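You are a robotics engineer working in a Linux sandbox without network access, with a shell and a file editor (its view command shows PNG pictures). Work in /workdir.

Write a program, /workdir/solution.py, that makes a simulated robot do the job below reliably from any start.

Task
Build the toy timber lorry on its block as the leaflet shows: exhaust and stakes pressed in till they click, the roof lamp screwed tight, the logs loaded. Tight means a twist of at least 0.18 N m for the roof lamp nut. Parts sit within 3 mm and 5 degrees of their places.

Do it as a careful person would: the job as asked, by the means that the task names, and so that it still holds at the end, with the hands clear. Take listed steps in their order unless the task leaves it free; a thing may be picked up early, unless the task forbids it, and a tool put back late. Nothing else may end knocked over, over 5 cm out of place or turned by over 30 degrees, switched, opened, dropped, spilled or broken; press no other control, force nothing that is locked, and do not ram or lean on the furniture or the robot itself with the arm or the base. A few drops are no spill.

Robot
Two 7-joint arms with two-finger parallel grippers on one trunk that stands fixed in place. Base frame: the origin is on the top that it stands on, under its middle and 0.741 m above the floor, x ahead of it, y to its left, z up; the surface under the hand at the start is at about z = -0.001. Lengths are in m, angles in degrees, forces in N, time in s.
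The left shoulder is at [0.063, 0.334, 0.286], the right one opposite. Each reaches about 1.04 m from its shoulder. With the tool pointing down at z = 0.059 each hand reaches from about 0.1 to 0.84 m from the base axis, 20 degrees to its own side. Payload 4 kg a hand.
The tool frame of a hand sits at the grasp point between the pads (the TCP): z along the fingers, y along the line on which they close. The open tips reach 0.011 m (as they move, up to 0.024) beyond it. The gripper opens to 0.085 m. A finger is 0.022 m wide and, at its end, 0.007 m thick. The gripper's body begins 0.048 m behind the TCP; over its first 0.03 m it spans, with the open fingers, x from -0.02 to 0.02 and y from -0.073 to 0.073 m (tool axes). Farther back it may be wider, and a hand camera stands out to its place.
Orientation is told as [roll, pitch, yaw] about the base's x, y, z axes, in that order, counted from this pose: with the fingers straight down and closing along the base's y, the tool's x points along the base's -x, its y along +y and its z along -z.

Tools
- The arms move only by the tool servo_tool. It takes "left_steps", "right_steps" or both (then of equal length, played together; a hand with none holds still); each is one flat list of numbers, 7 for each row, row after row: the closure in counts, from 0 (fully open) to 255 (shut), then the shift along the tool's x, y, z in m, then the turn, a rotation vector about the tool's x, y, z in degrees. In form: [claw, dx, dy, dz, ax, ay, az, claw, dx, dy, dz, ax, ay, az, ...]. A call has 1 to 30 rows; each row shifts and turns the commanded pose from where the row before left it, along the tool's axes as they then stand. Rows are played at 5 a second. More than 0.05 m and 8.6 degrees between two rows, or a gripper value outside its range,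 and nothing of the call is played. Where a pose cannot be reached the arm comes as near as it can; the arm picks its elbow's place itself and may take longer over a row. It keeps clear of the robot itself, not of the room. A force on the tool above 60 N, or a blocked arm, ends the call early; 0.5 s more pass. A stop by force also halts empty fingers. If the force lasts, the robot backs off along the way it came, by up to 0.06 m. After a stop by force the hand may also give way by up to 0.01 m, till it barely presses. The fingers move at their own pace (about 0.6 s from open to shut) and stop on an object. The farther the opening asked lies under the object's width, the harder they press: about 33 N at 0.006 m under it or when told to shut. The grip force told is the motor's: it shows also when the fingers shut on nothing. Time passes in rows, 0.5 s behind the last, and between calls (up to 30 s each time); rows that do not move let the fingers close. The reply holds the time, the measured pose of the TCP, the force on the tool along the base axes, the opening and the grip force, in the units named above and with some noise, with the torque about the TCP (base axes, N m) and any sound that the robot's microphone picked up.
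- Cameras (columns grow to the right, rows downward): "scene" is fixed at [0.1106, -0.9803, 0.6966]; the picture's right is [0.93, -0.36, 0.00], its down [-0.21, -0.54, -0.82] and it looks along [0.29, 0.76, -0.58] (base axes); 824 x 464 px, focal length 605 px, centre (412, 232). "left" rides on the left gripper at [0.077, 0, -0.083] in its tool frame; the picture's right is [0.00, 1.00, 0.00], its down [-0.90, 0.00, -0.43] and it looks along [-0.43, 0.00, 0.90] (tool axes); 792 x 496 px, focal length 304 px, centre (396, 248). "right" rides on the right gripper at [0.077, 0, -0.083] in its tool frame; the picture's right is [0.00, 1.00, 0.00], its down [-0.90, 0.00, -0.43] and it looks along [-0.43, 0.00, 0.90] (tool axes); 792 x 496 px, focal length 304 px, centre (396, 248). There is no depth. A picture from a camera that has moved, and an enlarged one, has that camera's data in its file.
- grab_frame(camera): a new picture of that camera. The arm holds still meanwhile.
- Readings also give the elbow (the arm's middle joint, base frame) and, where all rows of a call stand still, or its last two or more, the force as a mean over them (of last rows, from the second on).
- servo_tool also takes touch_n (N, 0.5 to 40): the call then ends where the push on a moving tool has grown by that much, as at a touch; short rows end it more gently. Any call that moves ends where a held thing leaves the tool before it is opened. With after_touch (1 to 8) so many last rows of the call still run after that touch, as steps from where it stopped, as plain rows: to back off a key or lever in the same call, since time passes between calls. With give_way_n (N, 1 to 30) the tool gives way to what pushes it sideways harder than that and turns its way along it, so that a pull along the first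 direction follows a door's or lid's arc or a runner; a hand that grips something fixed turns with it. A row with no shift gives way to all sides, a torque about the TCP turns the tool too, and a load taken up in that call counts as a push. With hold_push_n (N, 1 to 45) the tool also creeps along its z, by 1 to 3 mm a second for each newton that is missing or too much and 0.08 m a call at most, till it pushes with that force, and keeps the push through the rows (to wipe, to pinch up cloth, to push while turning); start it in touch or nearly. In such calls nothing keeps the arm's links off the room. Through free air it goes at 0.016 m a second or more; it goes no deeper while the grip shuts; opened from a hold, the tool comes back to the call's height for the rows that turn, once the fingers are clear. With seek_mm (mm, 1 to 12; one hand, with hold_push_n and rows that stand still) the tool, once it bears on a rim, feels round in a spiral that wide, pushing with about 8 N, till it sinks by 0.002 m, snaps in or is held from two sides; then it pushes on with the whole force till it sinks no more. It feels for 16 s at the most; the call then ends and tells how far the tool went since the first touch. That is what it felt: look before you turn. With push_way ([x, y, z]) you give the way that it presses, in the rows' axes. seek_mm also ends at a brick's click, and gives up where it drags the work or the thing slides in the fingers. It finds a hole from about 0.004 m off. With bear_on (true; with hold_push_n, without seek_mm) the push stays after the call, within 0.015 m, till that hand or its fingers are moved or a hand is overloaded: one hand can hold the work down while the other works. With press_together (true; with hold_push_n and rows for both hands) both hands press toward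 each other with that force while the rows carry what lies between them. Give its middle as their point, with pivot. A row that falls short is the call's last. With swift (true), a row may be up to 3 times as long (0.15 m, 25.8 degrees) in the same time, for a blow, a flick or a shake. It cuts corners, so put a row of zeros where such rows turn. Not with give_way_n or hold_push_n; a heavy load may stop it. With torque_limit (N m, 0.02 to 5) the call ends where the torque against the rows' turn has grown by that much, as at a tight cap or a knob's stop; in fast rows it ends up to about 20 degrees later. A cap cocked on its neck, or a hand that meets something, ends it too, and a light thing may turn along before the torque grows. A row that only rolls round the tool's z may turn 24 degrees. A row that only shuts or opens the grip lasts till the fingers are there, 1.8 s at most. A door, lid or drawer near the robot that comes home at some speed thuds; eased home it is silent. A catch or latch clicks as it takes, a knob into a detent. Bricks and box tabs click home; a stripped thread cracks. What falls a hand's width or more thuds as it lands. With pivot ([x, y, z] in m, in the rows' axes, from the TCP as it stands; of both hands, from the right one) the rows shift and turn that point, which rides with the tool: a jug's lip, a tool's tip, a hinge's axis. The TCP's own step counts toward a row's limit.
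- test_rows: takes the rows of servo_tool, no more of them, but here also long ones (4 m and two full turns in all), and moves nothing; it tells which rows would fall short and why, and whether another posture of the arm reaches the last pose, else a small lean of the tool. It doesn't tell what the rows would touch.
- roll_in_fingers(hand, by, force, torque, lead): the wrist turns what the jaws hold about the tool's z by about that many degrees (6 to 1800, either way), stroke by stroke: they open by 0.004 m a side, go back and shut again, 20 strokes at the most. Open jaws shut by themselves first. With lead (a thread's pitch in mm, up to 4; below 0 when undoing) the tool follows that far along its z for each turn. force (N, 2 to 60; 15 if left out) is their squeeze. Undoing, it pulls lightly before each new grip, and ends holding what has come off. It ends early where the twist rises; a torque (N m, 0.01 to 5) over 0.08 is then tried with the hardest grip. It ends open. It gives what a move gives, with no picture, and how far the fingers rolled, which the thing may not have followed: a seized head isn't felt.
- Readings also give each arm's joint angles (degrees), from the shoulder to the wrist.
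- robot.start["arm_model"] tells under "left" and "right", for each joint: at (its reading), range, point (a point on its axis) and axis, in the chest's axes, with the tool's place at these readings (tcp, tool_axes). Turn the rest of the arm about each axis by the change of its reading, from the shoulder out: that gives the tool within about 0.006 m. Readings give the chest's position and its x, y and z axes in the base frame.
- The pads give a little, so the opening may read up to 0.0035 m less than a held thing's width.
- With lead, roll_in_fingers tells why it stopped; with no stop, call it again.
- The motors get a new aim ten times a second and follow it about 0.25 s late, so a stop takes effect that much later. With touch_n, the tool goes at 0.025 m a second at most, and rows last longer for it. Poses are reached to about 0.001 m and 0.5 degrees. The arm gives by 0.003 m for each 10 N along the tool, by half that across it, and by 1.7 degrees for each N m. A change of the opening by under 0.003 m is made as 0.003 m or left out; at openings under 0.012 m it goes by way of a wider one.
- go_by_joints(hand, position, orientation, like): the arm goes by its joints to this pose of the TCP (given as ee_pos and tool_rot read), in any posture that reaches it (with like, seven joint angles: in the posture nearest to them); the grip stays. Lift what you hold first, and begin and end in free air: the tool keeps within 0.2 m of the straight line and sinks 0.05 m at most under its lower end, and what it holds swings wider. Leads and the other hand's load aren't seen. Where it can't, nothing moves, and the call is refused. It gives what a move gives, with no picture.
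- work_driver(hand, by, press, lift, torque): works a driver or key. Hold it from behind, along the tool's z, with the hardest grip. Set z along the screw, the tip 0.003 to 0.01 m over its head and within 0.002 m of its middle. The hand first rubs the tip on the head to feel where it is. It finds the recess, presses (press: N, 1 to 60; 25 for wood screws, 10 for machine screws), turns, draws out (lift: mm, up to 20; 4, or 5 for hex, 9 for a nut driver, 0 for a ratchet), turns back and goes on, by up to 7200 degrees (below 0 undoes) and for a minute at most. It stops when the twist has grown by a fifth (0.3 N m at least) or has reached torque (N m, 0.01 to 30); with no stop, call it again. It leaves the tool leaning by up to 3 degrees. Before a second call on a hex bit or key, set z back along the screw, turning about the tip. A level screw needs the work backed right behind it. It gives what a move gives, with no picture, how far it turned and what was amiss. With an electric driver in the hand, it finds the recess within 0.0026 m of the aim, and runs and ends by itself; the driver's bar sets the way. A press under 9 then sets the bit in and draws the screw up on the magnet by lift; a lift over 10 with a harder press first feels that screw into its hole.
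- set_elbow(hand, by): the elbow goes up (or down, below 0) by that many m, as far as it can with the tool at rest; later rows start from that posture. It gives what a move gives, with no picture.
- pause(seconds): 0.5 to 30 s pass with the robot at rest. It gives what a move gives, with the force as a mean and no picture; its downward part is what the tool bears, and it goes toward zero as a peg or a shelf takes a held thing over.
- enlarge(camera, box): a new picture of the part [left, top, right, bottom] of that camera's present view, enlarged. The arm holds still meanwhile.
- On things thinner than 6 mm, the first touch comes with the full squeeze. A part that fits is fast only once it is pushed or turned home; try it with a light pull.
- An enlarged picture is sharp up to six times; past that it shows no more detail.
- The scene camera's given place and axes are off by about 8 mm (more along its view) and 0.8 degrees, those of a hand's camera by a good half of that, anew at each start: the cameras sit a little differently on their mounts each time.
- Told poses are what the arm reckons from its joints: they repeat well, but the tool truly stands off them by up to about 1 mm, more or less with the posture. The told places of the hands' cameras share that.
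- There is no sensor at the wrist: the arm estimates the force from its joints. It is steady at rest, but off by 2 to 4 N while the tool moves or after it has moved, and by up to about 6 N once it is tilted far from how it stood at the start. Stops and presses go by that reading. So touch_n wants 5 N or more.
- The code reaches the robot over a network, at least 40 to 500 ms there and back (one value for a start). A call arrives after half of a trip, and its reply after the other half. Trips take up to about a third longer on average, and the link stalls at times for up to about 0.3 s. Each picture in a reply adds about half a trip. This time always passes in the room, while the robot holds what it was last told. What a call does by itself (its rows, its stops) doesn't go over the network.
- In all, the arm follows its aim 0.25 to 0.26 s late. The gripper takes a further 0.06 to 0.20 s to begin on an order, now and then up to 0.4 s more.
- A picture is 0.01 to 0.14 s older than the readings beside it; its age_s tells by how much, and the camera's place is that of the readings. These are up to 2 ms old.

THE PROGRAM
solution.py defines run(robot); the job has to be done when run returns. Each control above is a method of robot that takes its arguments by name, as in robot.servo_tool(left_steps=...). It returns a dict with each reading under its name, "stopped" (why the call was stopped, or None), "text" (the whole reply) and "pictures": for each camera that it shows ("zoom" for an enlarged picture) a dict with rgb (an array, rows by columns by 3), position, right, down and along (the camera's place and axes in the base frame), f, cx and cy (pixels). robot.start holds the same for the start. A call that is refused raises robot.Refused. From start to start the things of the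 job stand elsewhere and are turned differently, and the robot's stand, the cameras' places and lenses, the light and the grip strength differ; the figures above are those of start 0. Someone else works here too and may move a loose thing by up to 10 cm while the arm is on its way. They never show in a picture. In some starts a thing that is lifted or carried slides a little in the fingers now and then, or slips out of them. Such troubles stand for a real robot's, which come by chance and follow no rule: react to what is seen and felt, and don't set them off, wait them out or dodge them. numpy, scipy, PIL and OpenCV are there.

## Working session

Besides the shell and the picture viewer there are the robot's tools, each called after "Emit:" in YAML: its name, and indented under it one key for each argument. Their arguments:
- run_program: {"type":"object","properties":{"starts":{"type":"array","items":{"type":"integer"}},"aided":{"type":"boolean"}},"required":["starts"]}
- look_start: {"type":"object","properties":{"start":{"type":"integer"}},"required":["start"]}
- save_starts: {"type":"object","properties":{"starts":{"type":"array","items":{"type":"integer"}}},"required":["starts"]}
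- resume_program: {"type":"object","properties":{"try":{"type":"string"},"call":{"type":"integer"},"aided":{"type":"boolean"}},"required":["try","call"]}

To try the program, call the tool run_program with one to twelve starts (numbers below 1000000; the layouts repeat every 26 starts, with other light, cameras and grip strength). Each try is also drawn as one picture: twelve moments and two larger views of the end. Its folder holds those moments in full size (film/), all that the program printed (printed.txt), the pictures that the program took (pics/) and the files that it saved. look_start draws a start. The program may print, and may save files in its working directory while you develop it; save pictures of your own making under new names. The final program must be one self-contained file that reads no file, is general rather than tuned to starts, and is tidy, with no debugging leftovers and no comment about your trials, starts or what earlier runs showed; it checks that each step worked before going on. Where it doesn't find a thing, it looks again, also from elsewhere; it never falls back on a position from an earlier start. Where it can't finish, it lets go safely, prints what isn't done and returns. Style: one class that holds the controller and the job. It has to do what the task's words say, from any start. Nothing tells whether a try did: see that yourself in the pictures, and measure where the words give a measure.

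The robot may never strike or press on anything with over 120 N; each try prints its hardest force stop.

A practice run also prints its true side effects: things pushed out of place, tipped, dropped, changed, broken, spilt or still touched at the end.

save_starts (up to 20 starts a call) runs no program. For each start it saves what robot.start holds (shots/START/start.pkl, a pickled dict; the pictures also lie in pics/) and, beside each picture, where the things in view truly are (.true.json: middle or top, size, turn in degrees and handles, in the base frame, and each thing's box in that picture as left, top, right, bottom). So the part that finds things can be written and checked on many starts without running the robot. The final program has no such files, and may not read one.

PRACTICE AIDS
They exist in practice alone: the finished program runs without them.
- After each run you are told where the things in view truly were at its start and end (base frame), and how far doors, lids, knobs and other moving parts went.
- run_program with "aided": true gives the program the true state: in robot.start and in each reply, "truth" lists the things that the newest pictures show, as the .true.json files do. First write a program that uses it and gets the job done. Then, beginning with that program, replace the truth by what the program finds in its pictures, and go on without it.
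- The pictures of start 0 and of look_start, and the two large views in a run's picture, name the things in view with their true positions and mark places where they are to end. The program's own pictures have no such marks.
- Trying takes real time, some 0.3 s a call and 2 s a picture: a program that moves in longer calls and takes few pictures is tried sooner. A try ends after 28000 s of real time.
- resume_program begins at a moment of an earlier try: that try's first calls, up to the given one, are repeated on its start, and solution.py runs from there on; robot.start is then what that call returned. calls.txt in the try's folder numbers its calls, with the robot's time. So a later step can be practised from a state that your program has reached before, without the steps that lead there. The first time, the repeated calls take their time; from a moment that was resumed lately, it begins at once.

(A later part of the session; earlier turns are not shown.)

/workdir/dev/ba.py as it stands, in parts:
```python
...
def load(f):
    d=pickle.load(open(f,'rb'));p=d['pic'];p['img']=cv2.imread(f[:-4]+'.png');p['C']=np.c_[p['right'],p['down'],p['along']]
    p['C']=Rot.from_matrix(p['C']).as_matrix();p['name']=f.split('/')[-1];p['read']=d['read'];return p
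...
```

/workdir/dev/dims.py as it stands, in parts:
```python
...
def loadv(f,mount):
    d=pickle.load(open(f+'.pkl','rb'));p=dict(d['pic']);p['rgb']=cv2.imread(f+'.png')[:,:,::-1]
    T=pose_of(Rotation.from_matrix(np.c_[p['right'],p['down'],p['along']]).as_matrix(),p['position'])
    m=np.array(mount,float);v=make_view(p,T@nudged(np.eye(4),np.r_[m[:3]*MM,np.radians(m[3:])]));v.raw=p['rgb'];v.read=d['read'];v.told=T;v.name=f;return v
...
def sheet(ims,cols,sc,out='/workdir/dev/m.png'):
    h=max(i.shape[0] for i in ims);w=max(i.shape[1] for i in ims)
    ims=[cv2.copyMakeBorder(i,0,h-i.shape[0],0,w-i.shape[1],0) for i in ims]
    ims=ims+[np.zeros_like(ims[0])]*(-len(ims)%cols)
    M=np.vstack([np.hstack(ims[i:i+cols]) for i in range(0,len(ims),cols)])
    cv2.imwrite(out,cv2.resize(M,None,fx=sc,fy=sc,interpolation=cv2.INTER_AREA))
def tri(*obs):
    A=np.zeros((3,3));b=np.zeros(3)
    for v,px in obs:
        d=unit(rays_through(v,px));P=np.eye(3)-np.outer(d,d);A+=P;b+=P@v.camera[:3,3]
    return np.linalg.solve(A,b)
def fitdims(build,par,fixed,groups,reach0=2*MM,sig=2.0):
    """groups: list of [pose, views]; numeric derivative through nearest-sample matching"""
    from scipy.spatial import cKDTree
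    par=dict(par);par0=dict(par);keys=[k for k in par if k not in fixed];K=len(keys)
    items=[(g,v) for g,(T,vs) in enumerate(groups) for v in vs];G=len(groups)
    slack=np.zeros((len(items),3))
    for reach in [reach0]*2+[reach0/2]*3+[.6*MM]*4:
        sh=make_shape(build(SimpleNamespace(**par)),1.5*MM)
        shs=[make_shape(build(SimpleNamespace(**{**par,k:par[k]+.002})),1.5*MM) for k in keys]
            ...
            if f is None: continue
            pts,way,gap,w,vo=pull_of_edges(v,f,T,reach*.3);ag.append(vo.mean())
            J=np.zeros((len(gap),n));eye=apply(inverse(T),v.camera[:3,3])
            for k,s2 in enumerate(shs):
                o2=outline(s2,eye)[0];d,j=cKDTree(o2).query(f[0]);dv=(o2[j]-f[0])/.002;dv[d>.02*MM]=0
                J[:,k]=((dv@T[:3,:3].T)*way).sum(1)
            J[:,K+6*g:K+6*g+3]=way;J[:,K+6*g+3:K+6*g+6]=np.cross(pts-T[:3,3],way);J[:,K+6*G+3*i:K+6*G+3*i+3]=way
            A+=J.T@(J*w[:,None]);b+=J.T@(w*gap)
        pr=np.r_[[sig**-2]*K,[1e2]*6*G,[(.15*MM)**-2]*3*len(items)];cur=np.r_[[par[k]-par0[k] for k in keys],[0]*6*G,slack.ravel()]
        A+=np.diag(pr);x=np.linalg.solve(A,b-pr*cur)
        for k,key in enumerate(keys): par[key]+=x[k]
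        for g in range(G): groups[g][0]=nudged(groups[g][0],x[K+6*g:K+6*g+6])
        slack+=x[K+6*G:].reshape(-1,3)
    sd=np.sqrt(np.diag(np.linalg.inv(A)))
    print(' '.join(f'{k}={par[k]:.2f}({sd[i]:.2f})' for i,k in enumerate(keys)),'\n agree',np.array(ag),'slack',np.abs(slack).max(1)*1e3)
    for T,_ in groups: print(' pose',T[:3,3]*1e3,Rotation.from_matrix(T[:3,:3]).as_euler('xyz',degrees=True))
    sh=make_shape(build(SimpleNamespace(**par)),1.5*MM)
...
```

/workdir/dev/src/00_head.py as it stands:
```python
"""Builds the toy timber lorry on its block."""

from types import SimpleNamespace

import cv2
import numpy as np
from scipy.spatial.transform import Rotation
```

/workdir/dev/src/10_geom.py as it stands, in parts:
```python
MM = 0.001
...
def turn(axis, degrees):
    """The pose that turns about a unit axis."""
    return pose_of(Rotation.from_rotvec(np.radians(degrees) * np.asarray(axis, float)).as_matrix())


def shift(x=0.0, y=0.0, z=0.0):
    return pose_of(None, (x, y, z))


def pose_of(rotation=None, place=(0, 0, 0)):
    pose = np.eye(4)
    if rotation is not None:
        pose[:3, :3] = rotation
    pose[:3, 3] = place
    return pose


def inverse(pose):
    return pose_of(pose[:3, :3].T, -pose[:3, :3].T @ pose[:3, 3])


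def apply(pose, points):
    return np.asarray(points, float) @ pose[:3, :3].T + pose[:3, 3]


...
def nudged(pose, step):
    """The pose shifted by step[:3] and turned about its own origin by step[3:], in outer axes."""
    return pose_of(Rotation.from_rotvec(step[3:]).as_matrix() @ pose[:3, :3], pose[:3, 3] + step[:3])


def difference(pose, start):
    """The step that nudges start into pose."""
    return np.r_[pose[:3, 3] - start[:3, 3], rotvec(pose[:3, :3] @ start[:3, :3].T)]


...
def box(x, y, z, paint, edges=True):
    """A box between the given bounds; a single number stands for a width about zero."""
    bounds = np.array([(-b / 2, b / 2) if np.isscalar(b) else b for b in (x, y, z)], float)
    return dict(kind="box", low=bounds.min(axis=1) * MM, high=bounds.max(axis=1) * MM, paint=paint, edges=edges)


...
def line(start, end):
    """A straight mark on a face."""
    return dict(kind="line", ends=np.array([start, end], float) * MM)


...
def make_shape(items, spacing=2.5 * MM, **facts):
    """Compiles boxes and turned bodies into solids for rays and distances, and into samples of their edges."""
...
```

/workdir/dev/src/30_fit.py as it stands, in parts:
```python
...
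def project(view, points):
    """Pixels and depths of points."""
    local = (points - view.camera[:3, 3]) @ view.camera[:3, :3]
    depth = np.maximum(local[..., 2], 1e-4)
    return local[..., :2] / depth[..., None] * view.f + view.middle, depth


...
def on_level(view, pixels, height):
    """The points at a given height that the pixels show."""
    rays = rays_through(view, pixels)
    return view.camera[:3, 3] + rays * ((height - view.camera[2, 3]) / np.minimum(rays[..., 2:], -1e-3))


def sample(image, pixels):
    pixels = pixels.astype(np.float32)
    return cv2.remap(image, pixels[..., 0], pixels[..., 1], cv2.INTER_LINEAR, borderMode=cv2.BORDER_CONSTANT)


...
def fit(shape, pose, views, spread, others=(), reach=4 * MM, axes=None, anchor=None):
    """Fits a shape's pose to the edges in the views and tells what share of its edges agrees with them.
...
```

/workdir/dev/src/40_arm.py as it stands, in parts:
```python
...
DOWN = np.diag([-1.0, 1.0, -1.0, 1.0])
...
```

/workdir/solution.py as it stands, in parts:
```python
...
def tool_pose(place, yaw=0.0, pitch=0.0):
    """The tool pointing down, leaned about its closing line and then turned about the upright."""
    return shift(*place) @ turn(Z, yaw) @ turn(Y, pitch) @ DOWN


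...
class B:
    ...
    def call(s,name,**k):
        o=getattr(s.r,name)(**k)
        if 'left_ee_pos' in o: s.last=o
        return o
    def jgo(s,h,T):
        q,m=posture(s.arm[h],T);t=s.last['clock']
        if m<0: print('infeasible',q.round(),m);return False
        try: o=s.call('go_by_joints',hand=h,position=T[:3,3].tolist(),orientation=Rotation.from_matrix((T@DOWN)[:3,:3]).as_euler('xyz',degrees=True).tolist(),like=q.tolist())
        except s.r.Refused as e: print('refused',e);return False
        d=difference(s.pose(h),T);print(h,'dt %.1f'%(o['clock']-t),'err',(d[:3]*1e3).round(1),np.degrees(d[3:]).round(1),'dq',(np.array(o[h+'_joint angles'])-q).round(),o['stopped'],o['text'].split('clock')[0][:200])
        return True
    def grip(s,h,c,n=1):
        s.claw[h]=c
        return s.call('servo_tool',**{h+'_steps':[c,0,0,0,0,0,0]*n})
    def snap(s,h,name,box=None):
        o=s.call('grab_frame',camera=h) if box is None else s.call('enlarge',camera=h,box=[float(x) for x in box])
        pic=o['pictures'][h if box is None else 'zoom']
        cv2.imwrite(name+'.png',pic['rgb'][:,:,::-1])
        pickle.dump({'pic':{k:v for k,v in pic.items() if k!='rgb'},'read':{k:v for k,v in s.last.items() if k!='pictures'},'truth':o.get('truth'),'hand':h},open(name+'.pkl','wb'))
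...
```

View /workdir/dev/m.png

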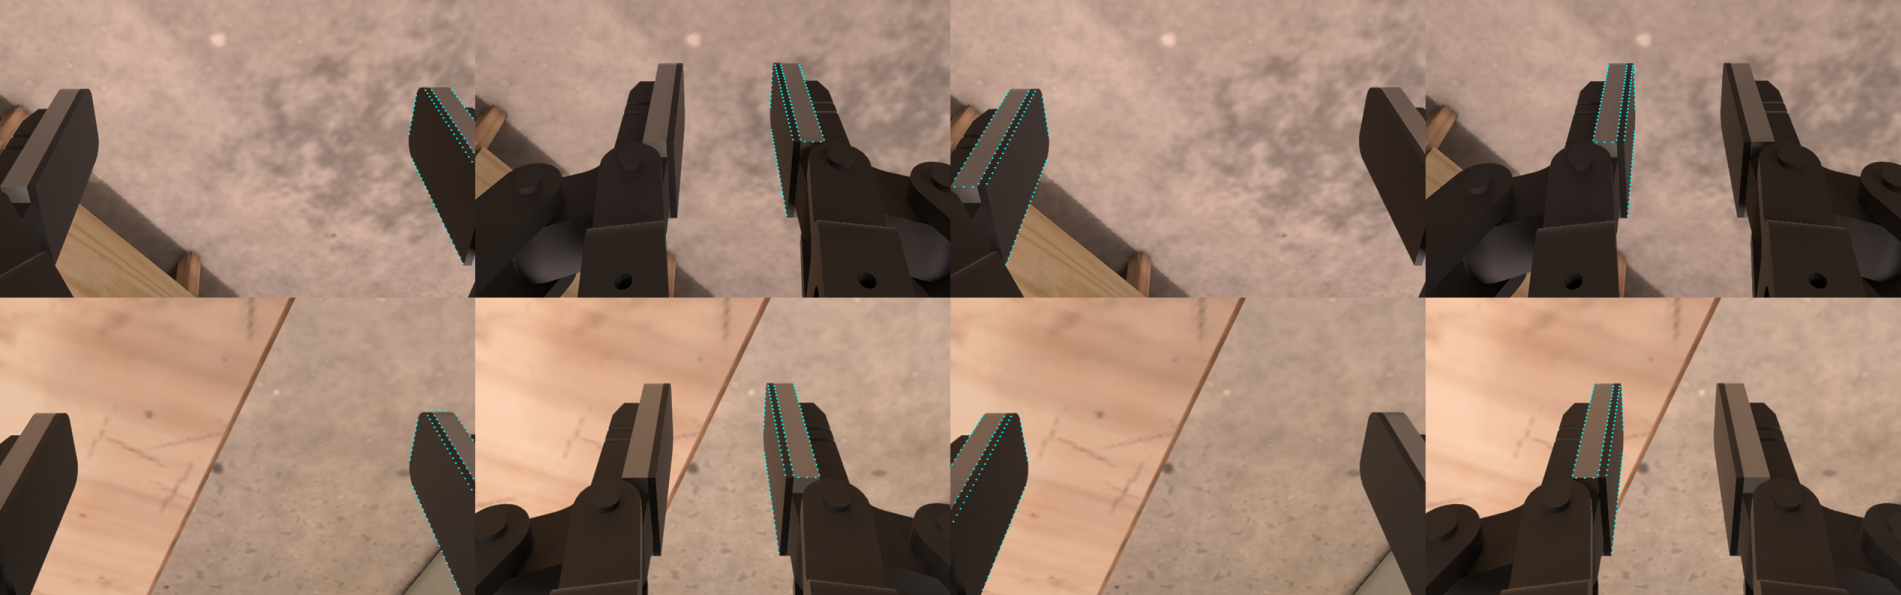

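```bash
cd /workdir; cat dev/src/{00_head,10_geom,40_arm,explore}.py > solution.py; cat >> solution.py <<'E'
def run(robot):
    b=B(robot)
    b.jgo('left',tool_pose([.25,.62,.35],120))
    for h,sg in(('right',-1),('left',1)):
        for k,(p,y,pit) in enumerate([([.42,.15,.33],20,0),([.3,.1,.3],90,-15),([.4,.25,.2],100,15),([.3,.05,.2],140,0),([.42,.12,.28],180,-15),([.3,.2,.22],220,-25),([.36,.02,.25],270,-10),([.36,.25,.18],290,-25)]):
            if b.jgo(h,tool_pose([p[0],p[1]*sg,p[2]],y*sg,pit)):
                b.call('pause',seconds=.6);b.snap(h,f'cal{h[0]}{k}')
        for c in(170,20):
            o=b.grip(h,c,4);b.snap(h,f'fing{h[0]}{c}',[216,215,576,440])
        b.grip(h,0)
        if h=='right': b.jgo('right',tool_pose([.25,-.62,.35],-200))
E
```

```text
(no output)
```

Emit:
run_program:
  starts: [1,2,10,11]

```text
start 1: the program ran to its end; ended at 115 s after 60 calls; force stops 0; side effects: none; picture: runs/006_start1/film.png
truly, at the start (base frame, m): building block middle [0.375, -0.015, 0.022], turned 92.0 degrees; lorry underframe middle [0.507, 0.066, 0.052], turned -101.0 degrees; lorry wheel set middle [0.167, 0.107, 0.016], turned 38.0 degrees; lorry wheel set middle [0.185, 0.208, 0.016], turned -96.0 degrees; lorry wheel set middle [0.386, 0.308, 0.026], turned -6.0 degrees; lorry deck middle [0.256, 0.028, 0.013], turned -97.0 degrees; lorry bonnet middle [0.616, 0.347, 0.007], turned -111.0 degrees; lorry cab middle [0.358, 0.448, 0.028], turned 76.0 degrees; toy log middle [0.361, -0.369, 0.011], turned 33.0 degrees; toy log middle [0.157, -0.138, 0.001], turned 70.0 degrees; toy log middle [0.48, -0.309, 0.011], turned 113.0 degrees; roof lamp nut middle [0.478, 0.268, 0.015], turned -139.0 degrees; yellow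 log stake middle [0.262, -0.159, 0.03], turned -97.0 degrees; yellow log stake middle [0.257, -0.203, 0.03], turned -97.0 degrees; yellow log stake middle [0.252, -0.247, 0.03], turned -97.0 degrees; yellow log stake middle [0.247, -0.29, 0.03], turned -97.0 degrees
truly, at the end (base frame, m): building block middle [0.375, -0.015, 0.022], turned 92.0 degrees; lorry underframe middle [0.507, 0.066, 0.052], turned -101.0 degrees; lorry wheel set middle [0.167, 0.107, 0.016], turned 38.0 degrees; lorry wheel set middle [0.185, 0.208, 0.016], turned -96.0 degrees; lorry wheel set middle [0.386, 0.308, 0.026], turned -6.0 degrees; lorry deck middle [0.256, 0.028, 0.013], turned -97.0 degrees; lorry bonnet middle [0.616, 0.347, 0.007], turned -111.0 degrees; lorry cab middle [0.358, 0.448, 0.028], turned 76.0 degrees; toy log middle [0.361, -0.369, 0.011], turned 33.0 degrees; toy log middle [0.157, -0.138, 0.001], turned 70.0 degrees; toy log middle [0.48, -0.309, 0.011], turned 113.0 degrees; roof lamp nut middle [0.478, 0.268, 0.015], turned -139.0 degrees; yellow log stake middle [0.262, -0.159, 0.03], turned -97.0 degrees; yellow log stake middle [0.257, -0.203, 0.03], turned -97.0 degrees; yellow log stake middle [0.252, -0.247, 0.03], turned -97.0 degrees; yellow log stake middle [0.247, -0.29, 0.03], turned -97.0 degrees
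left dt 4.1 err [-0.4  0.3 -0.3] [0.  0.  0.2] dq [-5.  0. -5. -0.  1.  0. -1.] None 
right dt 3.5 err [-0.1  0.3  0. ] [ 0.1 -0.  -0. ] dq [-2. -0. -3. -0.  0. -0. -1.] None 
right dt 6.2 err [-0.5  0.1 -0.1] [ 0.2 -0.1  0.1] dq [-1. -0. -2.  0.  0. -0. -0.] None 
right dt 4.1 err [0.1 0.  0.1] [ 0.1  0.1 -0.2] dq [-0.  0. -0. -0. -0.  0.  0.] None 
right dt 6.3 err [ 0.   0.  -0.3] [-0.  -0.3 -0. ] dq [-2.  0. -2.  0.  1. -0. -1.] None 
right dt 3.0 err [ 0.1  0.1 -0.2] [ 0.1 -0.2 -0.1] dq [ 0. -0.  0.  0. -0. -0.  0.] None 
right dt 2.8 err [0.  0.2 0.4] [-0.1  0.1  0.1] dq [ 2. -0.  2. -0. -0.  0.  1.] None 
right dt 5.6 err [ 0.1  0.  -0.5] [0.1 0.  0.3] dq [ 0. -0.  1.  0. -0. -0.  1.] None 
right dt 4.0 err [ 0.1  0.1 -0.2] [-0.1  0.   0.1] dq [ 2. -0.  2.  0. -0.  0.  0.] None 
right dt 6.4 err [-0.2  0.3 -0.3] [-0.1 -0.2 -0.2] dq [-1. -0. -0.  0. -0. -0. -0.] None 
left dt 4.5 err [-0.4  0.1  0. ] [-0.  -0.2  0.1] dq [-2. -0. -2.  0.  1. -0. -1.] None 
left dt 6.2 err [0.  0.1 0.6] [ 0.1  0.1 -0.1] dq [-1.  0. -1. -0.  0.  0. -0.] None 
left dt 4.1 err [-0.5  0.6 -0.4] [-0.2  0.2 -0.2] dq [ 1.  0.  2.  0. -1.  0.  1.] None 
left dt 6.3 err [-0.1  0.2  0.4] [-0.1  0.2 -0.3] dq [-1.  0. -1. -0.  0.  0.  0.] None 
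left dt 2.8 err [ 0.6  0.5 -0.1] [ 0.  -0.1  0.2] dq [-0. -0.  0.  0.  0. -0. -0.] None 
left dt 2.8 err [-0.2 -0.1 -0.1] [-0.1 -0.2  0.3] dq [ 1. -0.  2.  0. -0. -0.  0.] None 
left dt 5.6 err [-0.6  0.2  0. ] [-0.1 -0.1 -0.2] dq [ 2. -0.  3.  0. -1. -0.  1.] None 
left dt 4.0 err [-0.1  0.1  0.2] [0.  0.2 0.1] dq [ 2. -0.  2. -0. -0.  0. -0.] None

start 2: the program ran to its end; ended at 113 s after 60 calls; force stops 0; side effects: none; picture: runs/006_start2/film.png
truly, at the start (base frame, m): building block middle [0.329, -0.007, 0.023], turned -92.0 degrees; lorry underframe middle [0.434, -0.012, 0.053], turned 82.0 degrees; lorry wheel set middle [0.371, 0.177, 0.027], turned -50.0 degrees; lorry wheel set middle [0.412, 0.382, 0.027], turned -86.0 degrees; lorry wheel set middle [0.208, 0.341, 0.027], turned -174.0 degrees; lorry deck middle [0.222, -0.004, 0.014], turned -92.0 degrees; lorry bonnet middle [0.161, 0.169, 0.013], turned 12.0 degrees; lorry cab middle [0.476, 0.216, 0.031], turned -73.0 degrees; toy log middle [0.379, -0.381, 0.012], turned -33.0 degrees; toy log middle [0.122, -0.049, 0.002], turned 52.0 degrees; toy log middle [0.499, -0.291, 0.012], turned -130.0 degrees; roof lamp nut middle [0.267, 0.382, 0.016], turned -30.0 degrees; yellow log stake middle [0.244, -0.189, 0.031], turned -92.0 degrees; yellow log stake middle [0.243, -0.233, 0.031], turned -92.0 degrees; yellow log stake middle [0.242, -0.277, 0.031], turned -92.0 degrees; yellow log stake middle [0.24, -0.321, 0.031], turned -92.0 degrees
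truly, at the end (base frame, m): building block middle [0.329, -0.007, 0.023], turned -92.0 degrees; lorry underframe middle [0.434, -0.012, 0.053], turned 82.0 degrees; lorry wheel set middle [0.371, 0.177, 0.027], turned -50.0 degrees; lorry wheel set middle [0.412, 0.382, 0.027], turned -86.0 degrees; lorry wheel set middle [0.208, 0.341, 0.027], turned -174.0 degrees; lorry deck middle [0.222, -0.004, 0.014], turned -92.0 degrees; lorry bonnet middle [0.161, 0.169, 0.013], turned 12.0 degrees; lorry cab middle [0.476, 0.216, 0.031], turned -73.0 degrees; toy log middle [0.379, -0.381, 0.012], turned -33.0 degrees; toy log middle [0.122, -0.049, 0.002], turned 52.0 degrees; toy log middle [0.499, -0.291, 0.012], turned -130.0 degrees; roof lamp nut middle [0.267, 0.382, 0.016], turned -30.0 degrees; yellow log stake middle [0.244, -0.189, 0.031], turned -92.0 degrees; yellow log stake middle [0.243, -0.233, 0.031], turned -92.0 degrees; yellow log stake middle [0.242, -0.277, 0.031], turned -92.0 degrees; yellow log stake middle [0.24, -0.321, 0.031], turned -92.0 degrees
left dt 3.3 err [0.  0.  0.1] [-0.1  0.1  0.2] dq [ 2.  0.  2.  0. -0.  0.  0.] None 
right dt 3.9 err [-0.2 -0.2 -0.5] [0.1 0.1 0.2] dq [ 1. -0.  2.  0. -1. -0.  1.] None 
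right dt 6.1 err [0.4 0.5 0. ] [-0.3  0.1  0.1] dq [-1.  0. -1. -0.  0.  0. -0.] None 
right dt 3.9 err [ 0.5 -0.2 -0.4] [-0.   0.3  0.1] dq [ 1.  0.  2. -0. -0.  0.  1.] None 
right dt 6.3 err [-0.3 -0.1 -0.4] [0.  0.  0.2] dq [-1. -0. -1.  0.  0. -0. -0.] None 
right dt 2.8 err [ 0.3 -0.6  0.3] [ 0.1 -0.  -0. ] dq [-0.  0. -0. -0.  0.  0. -0.] None 
right dt 2.7 err [-0.1  0.2  0.3] [ 0.1 -0.1  0.1] dq [ 0. -0.  0.  0. -0.  0.  0.] None 
right dt 5.6 err [0. 0. 0.] [-0.1  0.1  0.2] dq [ 1.  0.  2. -0. -1.  0.  1.] None 
right dt 4.0 err [-0.2  0.   0. ] [0.2 0.2 0.2] dq [ 3.  0.  4. -0. -1.  1.  1.] None 
right dt 6.2 err [-0.3 -0.1  0.1] [ 0.1 -0.1 -0.3] dq [ 4. -0.  5.  0. -1.  0.  0.] None 
left dt 4.5 err [-0.2 -0.4  0. ] [ 0.2  0.1 -0.1] dq [-2.  0. -3. -0.  1.  0. -1.] None 
left dt 6.0 err [ 0.3 -0.2 -0.6] [ 0.2 -0.1 -0. ] dq [-1.  0. -2. -0.  1.  0. -1.] None 
left dt 3.9 err [-0.2  0.7 -0.3] [ 0.  -0.1  0. ] dq [ 1. -0.  2.  0. -0. -0.  1.] None 
left dt 6.3 err [-0.2  0.  -0.5] [ 0.1 -0.1 -0. ] dq [-1.  0. -1.  0.  0. -0. -0.] None 
left dt 3.0 err [0.3 0.4 0.3] [-0.1 -0.2  0.1] dq [ 0. -0.  0.  0. -0. -0.  0.] None 
left dt 2.7 err [0.1 0.4 0.1] [-0.1  0.1  0. ] dq [ 0.  0.  1. -0. -0.  0.  0.] None 
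left dt 5.6 err [-0.4  0.5 -0.2] [ 0.1 -0.  -0.3] dq [ 2. -0.  2.  0. -1.  0.  1.] None 
left dt 3.9 err [-0.5 -0.3 -0.6] [-0.2  0.1  0.2] dq [ 2.  0.  2.  0. -1.  0.  1.] None

start 10: the program ran to its end; ended at 127 s after 60 calls; force stops 0; side effects: none; picture: runs/006_start10/film.png
truly, at the start (base frame, m): building block middle [0.325, -0.176, 0.029], turned -83.0 degrees; lorry underframe middle [0.474, -0.103, 0.059], turned 98.0 degrees; lorry wheel set middle [0.247, 0.031, 0.033], turned -111.0 degrees; lorry wheel set middle [0.032, 0.07, 0.023], turned -132.0 degrees; lorry wheel set middle [0.293, 0.246, 0.027], turned -32.0 degrees; lorry deck middle [0.218, -0.189, 0.02], turned -83.0 degrees; lorry bonnet middle [0.135, -0.109, 0.019], turned 51.0 degrees; lorry cab middle [0.561, 0.145, 0.027], turned -3.0 degrees; toy log middle [0.484, -0.496, 0.018], turned -13.0 degrees; toy log middle [0.37, -0.552, 0.018], turned 160.0 degrees; roof lamp nut middle [0.501, 0.235, 0.012], turned 0.0 degrees; yellow log stake middle [0.268, -0.369, 0.037], turned -83.0 degrees; yellow log stake middle [0.273, -0.413, 0.037], turned -83.0 degrees; yellow log stake middle [0.279, -0.456, 0.037], turned -83.0 degrees; yellow log stake middle [0.284, -0.5, 0.037], turned -83.0 degrees; exhaust stack middle [0.423, 0.139, 0.05], turned -83.0 degrees
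truly, at the end (base frame, m): building block middle [0.325, -0.176, 0.029], turned -83.0 degrees; lorry underframe middle [0.474, -0.103, 0.059], turned 98.0 degrees; lorry wheel set middle [0.247, 0.031, 0.033], turned -111.0 degrees; lorry wheel set middle [0.032, 0.07, 0.023], turned -132.0 degrees; lorry wheel set middle [0.293, 0.246, 0.027], turned -32.0 degrees; lorry deck middle [0.218, -0.189, 0.02], turned -83.0 degrees; lorry bonnet middle [0.135, -0.109, 0.019], turned 51.0 degrees; lorry cab middle [0.561, 0.145, 0.027], turned -3.0 degrees; toy log middle [0.484, -0.496, 0.018], turned -13.0 degrees; toy log middle [0.138, -0.463, 0.008], turned 147.0 degrees; toy log middle [0.37, -0.552, 0.018], turned 160.0 degrees; roof lamp nut middle [0.501, 0.235, 0.012], turned 0.0 degrees; yellow log stake middle [0.268, -0.369, 0.037], turned -83.0 degrees; yellow log stake middle [0.273, -0.413, 0.037], turned -83.0 degrees; yellow log stake middle [0.279, -0.456, 0.037], turned -83.0 degrees; yellow log stake middle [0.284, -0.5, 0.037], turned -83.0 degrees
left dt 4.7 err [0. 0. 0.] [0.  0.  0.2] dq [ 4. -0.  4.  0. -0.  0.  0.] None 
right dt 15.6 err [-0.3  0.3 -0.3] [-0.   0.2  0.1] dq [-3.  0. -4. -0.  1.  0. -1.] None 
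right dt 6.0 err [-0.2 -0.2  0.3] [-0.1  0.3 -0.1] dq [-2.  0. -2. -0.  0.  0. -0.] None 
right dt 4.0 err [ 0.7 -0.5  0.2] [-0.   0.3 -0.1] dq [ 2.  0.  2. -0. -0.  1.  0.] None 
right dt 6.3 err [-0.1  0.6  0.2] [-0.1  0.1 -0.1] dq [-1.  0. -1. -0.  0.  0. -0.] None 
right dt 2.8 err [ 0.1 -0.3  0.1] [ 0.1 -0.  -0. ] dq [-0. -0. -0. -0.  0. -0. -0.] None 
right dt 2.7 err [ 0.3 -0.1 -0.4] [-0.1  0.1  0. ] dq [ 1.  0.  1. -0. -0.  0.  0.] None 
right dt 5.6 err [-0.1 -0.3 -0.6] [-0.   0.1  0. ] dq [ 2.  0.  2.  0. -1.  0.  1.] None 
right dt 3.9 err [-0.4 -0.3 -0.2] [ 0.1  0.2 -0. ] dq [ 4. -0.  5.  0. -1.  1.  1.] None 
right dt 6.2 err [-0.2  0.1  0.1] [0.  0.  0.1] dq [-1.  0. -1.  0.  0. -0. -0.] None 
left dt 4.5 err [ 0.1 -0.4  0. ] [ 0.   0.  -0.1] dq [-3.  0. -4. -0.  1.  0. -1.] None 
left dt 6.1 err [-0.1  0.2  0. ] [-0.1  0.2 -0. ] dq [-2.  0. -2. -0.  0.  0. -0.] None 
left dt 4.0 err [-0.5  0.2 -0.6] [-0.   0.2  0.1] dq [ 1.  0.  2. -0. -0.  0.  0.] None 
left dt 6.2 err [ 0.3 -0.3 -0.3] [-0.2  0.3 -0.3] dq [-1.  0. -1. -0.  0.  0.  0.] None 
left dt 2.9 err [ 0.7 -0.3 -0.1] [0.1 0.1 0.2] dq [ 1.  0.  1. -0. -0.  0.  0.] None 
left dt 2.7 err [0.  0.3 0. ] [-0.1 -0.3  0.1] dq [ 1. -0.  2.  0. -0. -0.  1.] None 
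left dt 5.5 err [ 0.2  0.  -0.1] [ 0.2  0.1 -0. ] dq [ 0.  0.  0. -0. -0.  0. -0.] None 
left dt 3.9 err [-0.4  0.2 -0.4] [-0.3  0.1  0.2] dq [ 1.  0.  2.  0. -1.  0.  1.] None

start 11: the program ran to its end; ended at 133 s after 60 calls; force stops 0; side effects: none; picture: runs/006_start11/film.png
truly, at the start (base frame, m): building block middle [0.344, -0.025, 0.028], turned -83.0 degrees; lorry underframe middle [0.454, -0.103, 0.058], turned 96.0 degrees; lorry wheel set middle [0.228, 0.394, 0.027], turned 128.0 degrees; lorry wheel set middle [0.083, 0.165, 0.022], turned 152.0 degrees; lorry deck middle [0.209, -0.08, 0.019], turned 99.0 degrees; lorry bonnet middle [0.433, 0.143, 0.023], turned 36.0 degrees; lorry cab middle [0.323, 0.189, 0.036], turned -40.0 degrees; toy log middle [0.31, -0.416, 0.017], turned -21.0 degrees; toy log middle [0.172, -0.35, 0.007], turned 95.0 degrees; toy log middle [0.48, -0.316, 0.018], turned 118.0 degrees; yellow log stake middle [0.277, -0.227, 0.036], turned -82.0 degrees; yellow log stake middle [0.283, -0.27, 0.036], turned -82.0 degrees; yellow log stake middle [0.289, -0.314, 0.036], turned -82.0 degrees; yellow log stake middle [0.295, -0.357, 0.036], turned -82.0 degrees; exhaust stack middle [0.426, 0.283, 0.049], turned -82.0 degrees; timber lorry leaflet middle [0.648, -0.002, 0.131], turned -85.0 degrees
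truly, at the end (base frame, m): building block middle [0.344, -0.025, 0.028], turned -83.0 degrees; lorry underframe middle [0.454, -0.103, 0.058], turned 96.0 degrees; lorry wheel set middle [0.226, 0.143, 0.031], turned -82.0 degrees; lorry wheel set middle [0.228, 0.394, 0.027], turned 128.0 degrees; lorry wheel set middle [0.083, 0.165, 0.022], turned 152.0 degrees; lorry deck middle [0.209, -0.08, 0.019], turned 99.0 degrees; lorry bonnet middle [0.433, 0.143, 0.023], turned 36.0 degrees; lorry cab middle [0.323, 0.189, 0.036], turned -40.0 degrees; toy log middle [0.31, -0.416, 0.017], turned -21.0 degrees; toy log middle [0.172, -0.35, 0.007], turned 95.0 degrees; toy log middle [0.48, -0.316, 0.018], turned 118.0 degrees; roof lamp nut middle [0.354, 0.342, 0.021], turned -59.0 degrees; yellow log stake middle [0.277, -0.227, 0.036], turned -82.0 degrees; yellow log stake middle [0.283, -0.27, 0.036], turned -82.0 degrees; yellow log stake middle [0.289, -0.314, 0.036], turned -82.0 degrees; yellow log stake middle [0.295, -0.357, 0.036], turned -82.0 degrees
left dt 4.1 err [-0.5  0.1  0.5] [0.2 0.  0.2] dq [ 4. -0.  4.  0. -0. -0.  0.] None 
right dt 15.1 err [ 0.  -0.4 -0.2] [-0.2 -0.   0.1] dq [-3.  0. -4. -0.  1.  0. -1.] None 
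right dt 6.4 err [ 0.1  0.3 -0.3] [-0.1 -0.1  0.2] dq [-2.  0. -3.  0.  1.  0. -1.] None 
right dt 4.3 err [-0.4 -0.4  0.1] [ 0.   0.1 -0.2] dq [ 0. -0.  0.  0. -0.  0.  0.] None 
right dt 6.6 err [ 0.4 -0.3 -0.5] [-0.1  0.1  0.2] dq [-2.  0. -2. -0.  1.  0. -0.] None 
right dt 3.1 err [ 0.4 -0.4  0.3] [ 0.  -0.2 -0. ] dq [ 1. -0.  1.  0. -0. -0.  0.] None 
right dt 3.0 err [0.  0.2 0.4] [ 0.1 -0.3  0.1] dq [ 2. -0.  2.  0. -0.  0.  1.] None 
right dt 5.9 err [-0.1 -0.1 -0.2] [-0.2  0.3  0.3] dq [ 0.  0.  1. -0. -0.  0.  0.] None 
right dt 4.2 err [-0.2 -0.5  0. ] [ 0.2 -0.1  0.2] dq [ 3. -0.  4.  0. -1.  1.  1.] None 
right dt 6.3 err [-0.3  0.2 -0.1] [-0.  -0.1 -0.3] dq [ 4. -0.  5.  0. -0. -0.  0.] None 
left dt 4.6 err [ 0.   0.  -0.2] [ 0.1 -0.2  0. ] dq [-4.  0. -5.  0.  1. -0. -1.] None 
left dt 6.4 err [-0.3  0.5  0.2] [-0.1  0.  -0.1] dq [-3.  0. -3.  0.  1. -0. -1.] None 
left dt 4.3 err [ 0.  -0.2 -0.1] [-0.1 -0.   0.1] dq [ 0.  0.  0.  0. -0.  0.  0.] None 
left dt 6.6 err [ 0.2 -0.1  0.3] [-0.1 -0.  -0. ] dq [-2.  0. -2. -0.  1. -0. -1.] None 
left dt 3.1 err [ 0.7  0.2 -0.1] [0.1 0.2 0.1] dq [-0.  0. -0. -0.  0.  0. -0.] None 
left dt 3.0 err [-0.2  0.4  0.2] [0.2 0.  0.3] dq [ 2. -0.  3.  0. -0.  0.  0.] None 
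left dt 5.9 err [-0.5  0.  -0.3] [ 0.1  0.1 -0.1] dq [ 1.  0.  1.  0. -0.  0.  0.] None 
left dt 4.2 err [-0.2  0.   0.1] [-0.   0.1 -0.2] dq [ 4. -0.  4.  0. -0.  1.  1.] None
```

```bash
cd /workdir; ls -ld --time-style=full-iso runs/*/calls.txt runs/*/calr0.pkl | tail -12
```

```text
-rw-r--r-- 1 agent agent  102 1970-01-01 00:00:00.000000000 +0000 runs/003_start0/calls.txt
-rw-r--r-- 1 agent agent 2585 1970-01-01 00:00:00.000000000 +0000 runs/004_start0/calls.txt
-rw-r--r-- 1 agent agent 4588 1970-01-01 00:00:00.000000000 +0000 runs/005_start0/calls.txt
-rw-r--r-- 1 agent agent 2292 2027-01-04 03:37:12.962992475 +0000 runs/005_start0/calr0.pkl
-rw-r--r-- 1 agent agent 1202 1970-01-01 00:00:00.000000000 +0000 runs/006_start1/calls.txt
-rw-r--r-- 1 agent agent 2287 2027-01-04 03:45:40.949476525 +0000 runs/006_start1/calr0.pkl
-rw-r--r-- 1 agent agent 1213 1970-01-01 00:00:00.000000000 +0000 runs/006_start10/calls.txt
-rw-r--r-- 1 agent agent 2290 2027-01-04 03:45:48.541611485 +0000 runs/006_start10/calr0.pkl
-rw-r--r-- 1 agent agent 1214 1970-01-01 00:00:00.000000000 +0000 runs/006_start11/calls.txt
-rw-r--r-- 1 agent agent 2287 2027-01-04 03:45:48.252779819 +0000 runs/006_start11/calr0.pkl
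-rw-r--r-- 1 agent agent 1202 1970-01-01 00:00:00.000000000 +0000 runs/006_start2/calls.txt
-rw-r--r-- 1 agent agent 2295 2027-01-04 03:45:40.967740088 +0000 runs/006_start2/calr0.pkl
```

```bash
cd /workdir/dev
cat > t6.py <<'E'
import ba,io,contextlib
from dims import *
exec(open('src/40_arm.py').read())
def toolof(rd,h): return pose_of(Rotation.from_euler('xyz',rd[h+'_tool_rot'],degrees=True).as_matrix(),rd[h+'_ee_pos'])@DOWN
out={}
for s in(1,2,10,11):
  for h in('left','right'):
    fs=sorted(glob.glob(f'../runs/006_start{s}/cal{h[0]}[0-9].pkl'))
    with contextlib.redirect_stdout(io.StringIO()) as o: ba.run(fs)
    l=[x for x in o.getvalue().split('\n') if x.startswith('mount')][1];M=[float(x) for x in l.split('[')[1].split(']')[0].split()][:6]
    vs=[loadv(f[:-4],M) for f in fs];rel=[inverse(toolof(v.read,h))@v.told for v in vs]
    Mt=pose_of(Rotation.from_matrix([r[:3,:3] for r in rel]).mean().as_matrix(),np.mean([r[:3,3] for r in rel],0))
    Mtrue=Mt@nudged(np.eye(4),np.r_[np.array(M[:3])*MM,np.radians(M[3:])]);print(s,h,M,Mt[:3,3]*1e3,np.std([r[:3,3] for r in rel],0)*1e3,Mtrue[:3,3]*1e3)
    out[s,h]=(Mt,Mtrue)
pickle.dump(out,open('mounts.pkl','wb'))
E
python3 t6.py
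```

```text
1 left [1.78, 0.3, -7.28, 0.16, 0.32, -0.08] [ 76.74   0.16 -83.64] [0.12 0.12 0.2 ] [ 79.6    1.94 -90.34]
1 right [-2.71, -1.03, 5.96, -0.4, -0.47, 0.42] [ 75.69   0.64 -81.97] [0.14 0.17 0.15] [ 74.06  -2.08 -76.14]
2 left [-1.77, 2.06, -8.62, 0.32, 0.1, 0.35] [ 76.81   0.07 -83.6 ] [0.15 0.07 0.16] [ 78.66  -1.71 -92.26]
2 right [-4.39, -0.31, 3.4, -0.03, -0.03, -0.02] [ 75.57   0.56 -82.05] [0.16 0.22 0.16] [ 74.38  -3.83 -78.85]
10 left [-3.82, 1.9, 0.6, -0.29, -0.91, -0.22] [ 76.8    0.19 -83.58] [0.17 0.11 0.11] [ 74.83  -3.63 -83.85]
10 right [-1.87, -1.82, -1.42, 0.13, 0.1, -0.18] [ 75.68   0.52 -81.99] [0.23 0.13 0.08] [ 77.93  -1.35 -82.49]
11 left [-0.35, -1.18, -3.89, 0.18, -0.23, 0.2] [ 76.77   0.09 -83.75] [0.15 0.13 0.08] [ 79.51  -0.26 -86.75]
11 right [2.03, -5.82, 2.62, 0.37, -0.29, 0.28] [ 75.75   0.56 -81.94] [0.17 0.12 0.11] [ 79.87   2.59 -77.07]
```

```bash
cd /workdir/dev; cat > t7.py <<'E'
from dims import *
exec(open('src/40_arm.py').read())
MT=pickle.load(open('mounts.pkl','rb'))
def pads(p,w):
    out=[];g=w*500+p.g;tip=np.sqrt(57.15**2-(w*500-5.1)**2)-p.z0;r=tip-p.L
    for s in(1,-1):
        P=lambda x,y,z:(x,s*(g+y+p.k*(z-tip+19)/100),z)
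        out+=[box(21,(s*(g+.3),s*(g+6)),(r+.3,tip-1.5),'k',False),line(P(p.x,0,r),P(p.x,0,tip-4)),line(P(p.x,p.t1,r),P(p.x,p.t1,tip-4)),line(P(p.x,p.t2,r),P(p.x,p.t2,tip-4)),
      line(P(p.x-1,0.5,tip-p.d),P(p.x-1,6,tip-p.d)),line(P(p.x,1.8,r),P(p.x,6.2,r)),line(P(-7,0,tip),P(7,0,tip)),line(P(-p.x,0,r+3),P(-p.x,0,tip-4))]
    return out
par=dict(L=37.5,x=10.9,t1=1.55,t2=6.65,d=1,g=0,z0=32.6,k=0.)
import itertools
for c in(20,170):
    G=[]
    for (s,h),(Mt,Mtrue) in MT.items():
        v=loadv(f'../runs/006_start{s}/fing{h[0]}{c}',[0]*6);v.camera=Mtrue;G.append([np.eye(4),[v]]);print(v.read[h+'_width'],end=' ')
    w=np.mean([g[1][0].read[k[1]+'_width'] for g,k in zip(G,MT)]);print()
    for g,k in zip(G,MT): g[0]=fit(make_shape(pads(SimpleNamespace(**par),w),.6*MM),g[0],g[1],[.002]*3+[.3]*3,reach=2*MM)[0]
    p2,im=fitdims(lambda p:pads(p,w),par,['g','z0','x'],G,.8*MM)
    print('mean',np.mean([difference(g[0],np.eye(4)) for g in G],0)*[1e3,1e3,1e3,57.3,57.3,57.3],np.std([difference(g[0],np.eye(4)) for g in G],0)*[1e3,1e3,1e3,57.3,57.3,57.3])
    if c==20: sheet(im,4,.6)
E
python3 t7.py
```

```text
0.0792 0.0785 0.0792 0.0792 0.0788 0.0788 0.0788 0.0788 
L=37.76(0.35) t1=1.57(0.02) t2=6.62(0.02) d=1.00(2.00) k=0.38(0.36) 
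 agree [0.83 0.84 0.85 0.86 0.8  0.83 0.86 0.87] slack [0. 0. 0. 0. 0. 0. 0. 0.]
 pose [-0.32 -0.03  1.67] [ 0.   -0.31  0.02]
 pose [-0.32 -0.74  1.5 ] [-0.02 -0.33  0.28]
 pose [-0.05 -0.24 -0.26] [-0.04 -0.45  0.04]
 pose [0.14 0.1  1.67] [ 0.03 -0.46 -0.17]
 pose [-0.07 -0.2   2.16] [ 0.01 -0.32  0.03]
 pose [-0.09 -0.06 -0.37] [ 0.02 -0.35  0.04]
 pose [-0.05  0.23 -0.93] [ 0.04 -0.44  0.06]
 pose [0.37 0.77 1.92] [ 0.02 -0.54 -0.24]
mean [-0.05 -0.02  0.92  0.01 -0.4   0.01] [0.21 0.4  1.14 0.02 0.08 0.15]
0.0288 0.0281 0.0288 0.0288 0.0284 0.0284 0.0284 0.0284 
L=38.36(0.63) t1=1.54(0.02) t2=6.58(0.02) d=1.00(2.00) k=0.36(0.22) 
 agree [0.84 0.86 0.85 0.85 0.88 0.88 0.86 0.9 ] slack [0. 0. 0. 0. 0. 0. 0. 0.]
 pose [0.46 0.01 0.65] [ 0.04 -1.09  0.07]
 pose [-0.7  -0.72  1.82] [-0.02 -0.64  0.35]
 pose [ 0.71 -0.24 -1.17] [-0.05 -1.12 -0.03]
 pose [0.67 0.06 1.07] [-0.03 -1.24 -0.13]
 pose [ 0.16 -0.19  1.79] [-0.04 -0.91  0.12]
 pose [-0.05 -0.06 -0.41] [-0.01 -1.08  0.02]
 pose [-0.12  0.24 -0.88] [ 0.04 -1.03  0.04]
 pose [0.82 0.77 1.41] [ 0.07 -1.31 -0.19]
mean [ 0.24 -0.02  0.54 -0.   -1.05  0.03] [0.49 0.4  1.12 0.04 0.19 0.15]
```

```bash
cd /workdir/dev; sed -i 's/def fitdims(build,par,fixed,groups,reach0=2\*MM,sig=2.0):/def fitdims(build,par,fixed,groups,reach0=2*MM,sig=2.0,pp=[1e2]*6):/; s/\[1e2\]\*6\*G/list(pp)*G/' dims.py; sed -i "s/\[.002\]\*3+\[.3\]\*3/[.002]*3+[.3,1e-4,.3]/; s/\['g','z0','x'\],G,.8\*MM)/['g','z0','d'],G,.8*MM,pp=[1e2]*4+[1e14,1e2])/" t7.py; python3 t7.py | grep -v pose; python3 -c "
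import cv2;cv2.imwrite('m.png',cv2.imread('m.png')[:298,:950])"
```

```text
0.0792 0.0785 0.0792 0.0792 0.0788 0.0788 0.0788 0.0788 
L=37.40(0.08) x=10.94(0.02) t1=1.55(0.02) t2=6.60(0.02) k=-0.03(0.07) 
 agree [0.84 0.85 0.85 0.86 0.8  0.83 0.86 0.87] slack [0. 0. 0. 0. 0. 0. 0. 0.]
mean [-0.02 -0.02  0.73  0.01 -0.    0.01] [0.22 0.4  1.14 0.02 0.   0.15]
0.0288 0.0281 0.0288 0.0288 0.0284 0.0284 0.0284 0.0284 
L=37.23(0.17) x=10.95(0.05) t1=1.53(0.02) t2=6.57(0.02) k=-0.06(0.06) 
 agree [0.84 0.86 0.85 0.85 0.87 0.87 0.87 0.89] slack [0. 0. 0. 0. 0. 0. 0. 0.]
mean [ 0.14 -0.02 -0.06  0.02 -0.    0.03] [0.48 0.4  1.1  0.02 0.   0.16]
```

View /workdir/dev/m.png

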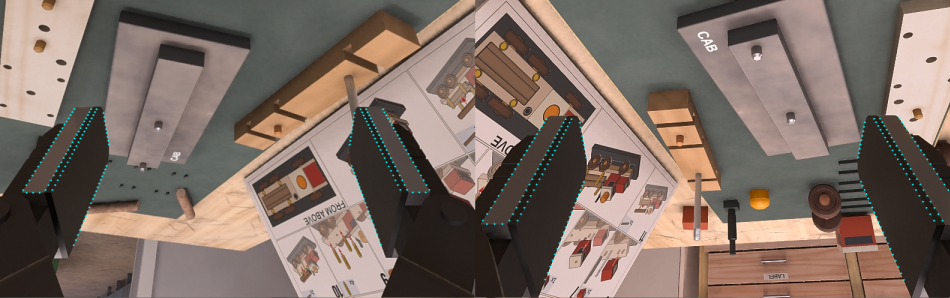

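```bash
cd /workdir/dev
cat > t8.py <<'E'
from dims import *
ML=[-4.73,5.1,-10.9,0,.05,.25]
L=lambda n:loadv('../runs/'+n,ML)
a,b,c=L('003_start0/a'),L('005_start0/leaf1'),L('005_start0/other0')
B=shift(.384,-.089,.009)@turn(Z,-82);Bi=inverse(B)
def up(x,y): return (792-1-x,496-1-(y-992))
q=lambda x,y:((x-918)/.58,(y-576)/.58)
print('top',apply(Bi,tri((a,up(232,1124)),(b,q(1334,707))))*1e3,apply(Bi,tri((a,up(611,1122)),(b,q(1130,864))))*1e3)
print('foot',apply(Bi,on_level(a,np.array([up(237,1390),up(608,1389)]),0))*1e3)
ims=[]
for n in('call0','call3','call4','leaf1'):
    v=L('005_start0/'+n);im=v.raw[:,:,::-1].copy()
    g=np.stack(np.meshgrid(np.arange(-500,500),np.arange(420,-400,-1)),-1)*MM
    P=apply(B,np.dstack([g,np.zeros(g.shape[:2])]));ims.append(sample(im,project(v,P)[0]))
sheet(ims,2,.9)
E
python3 t8.py
```

```text
top [-209.42  339.36  255.33] [211.25 341.47 254.66]
foot [[-210.82  192.33   -9.  ]
 [ 216.58  193.93   -9.  ]]
```

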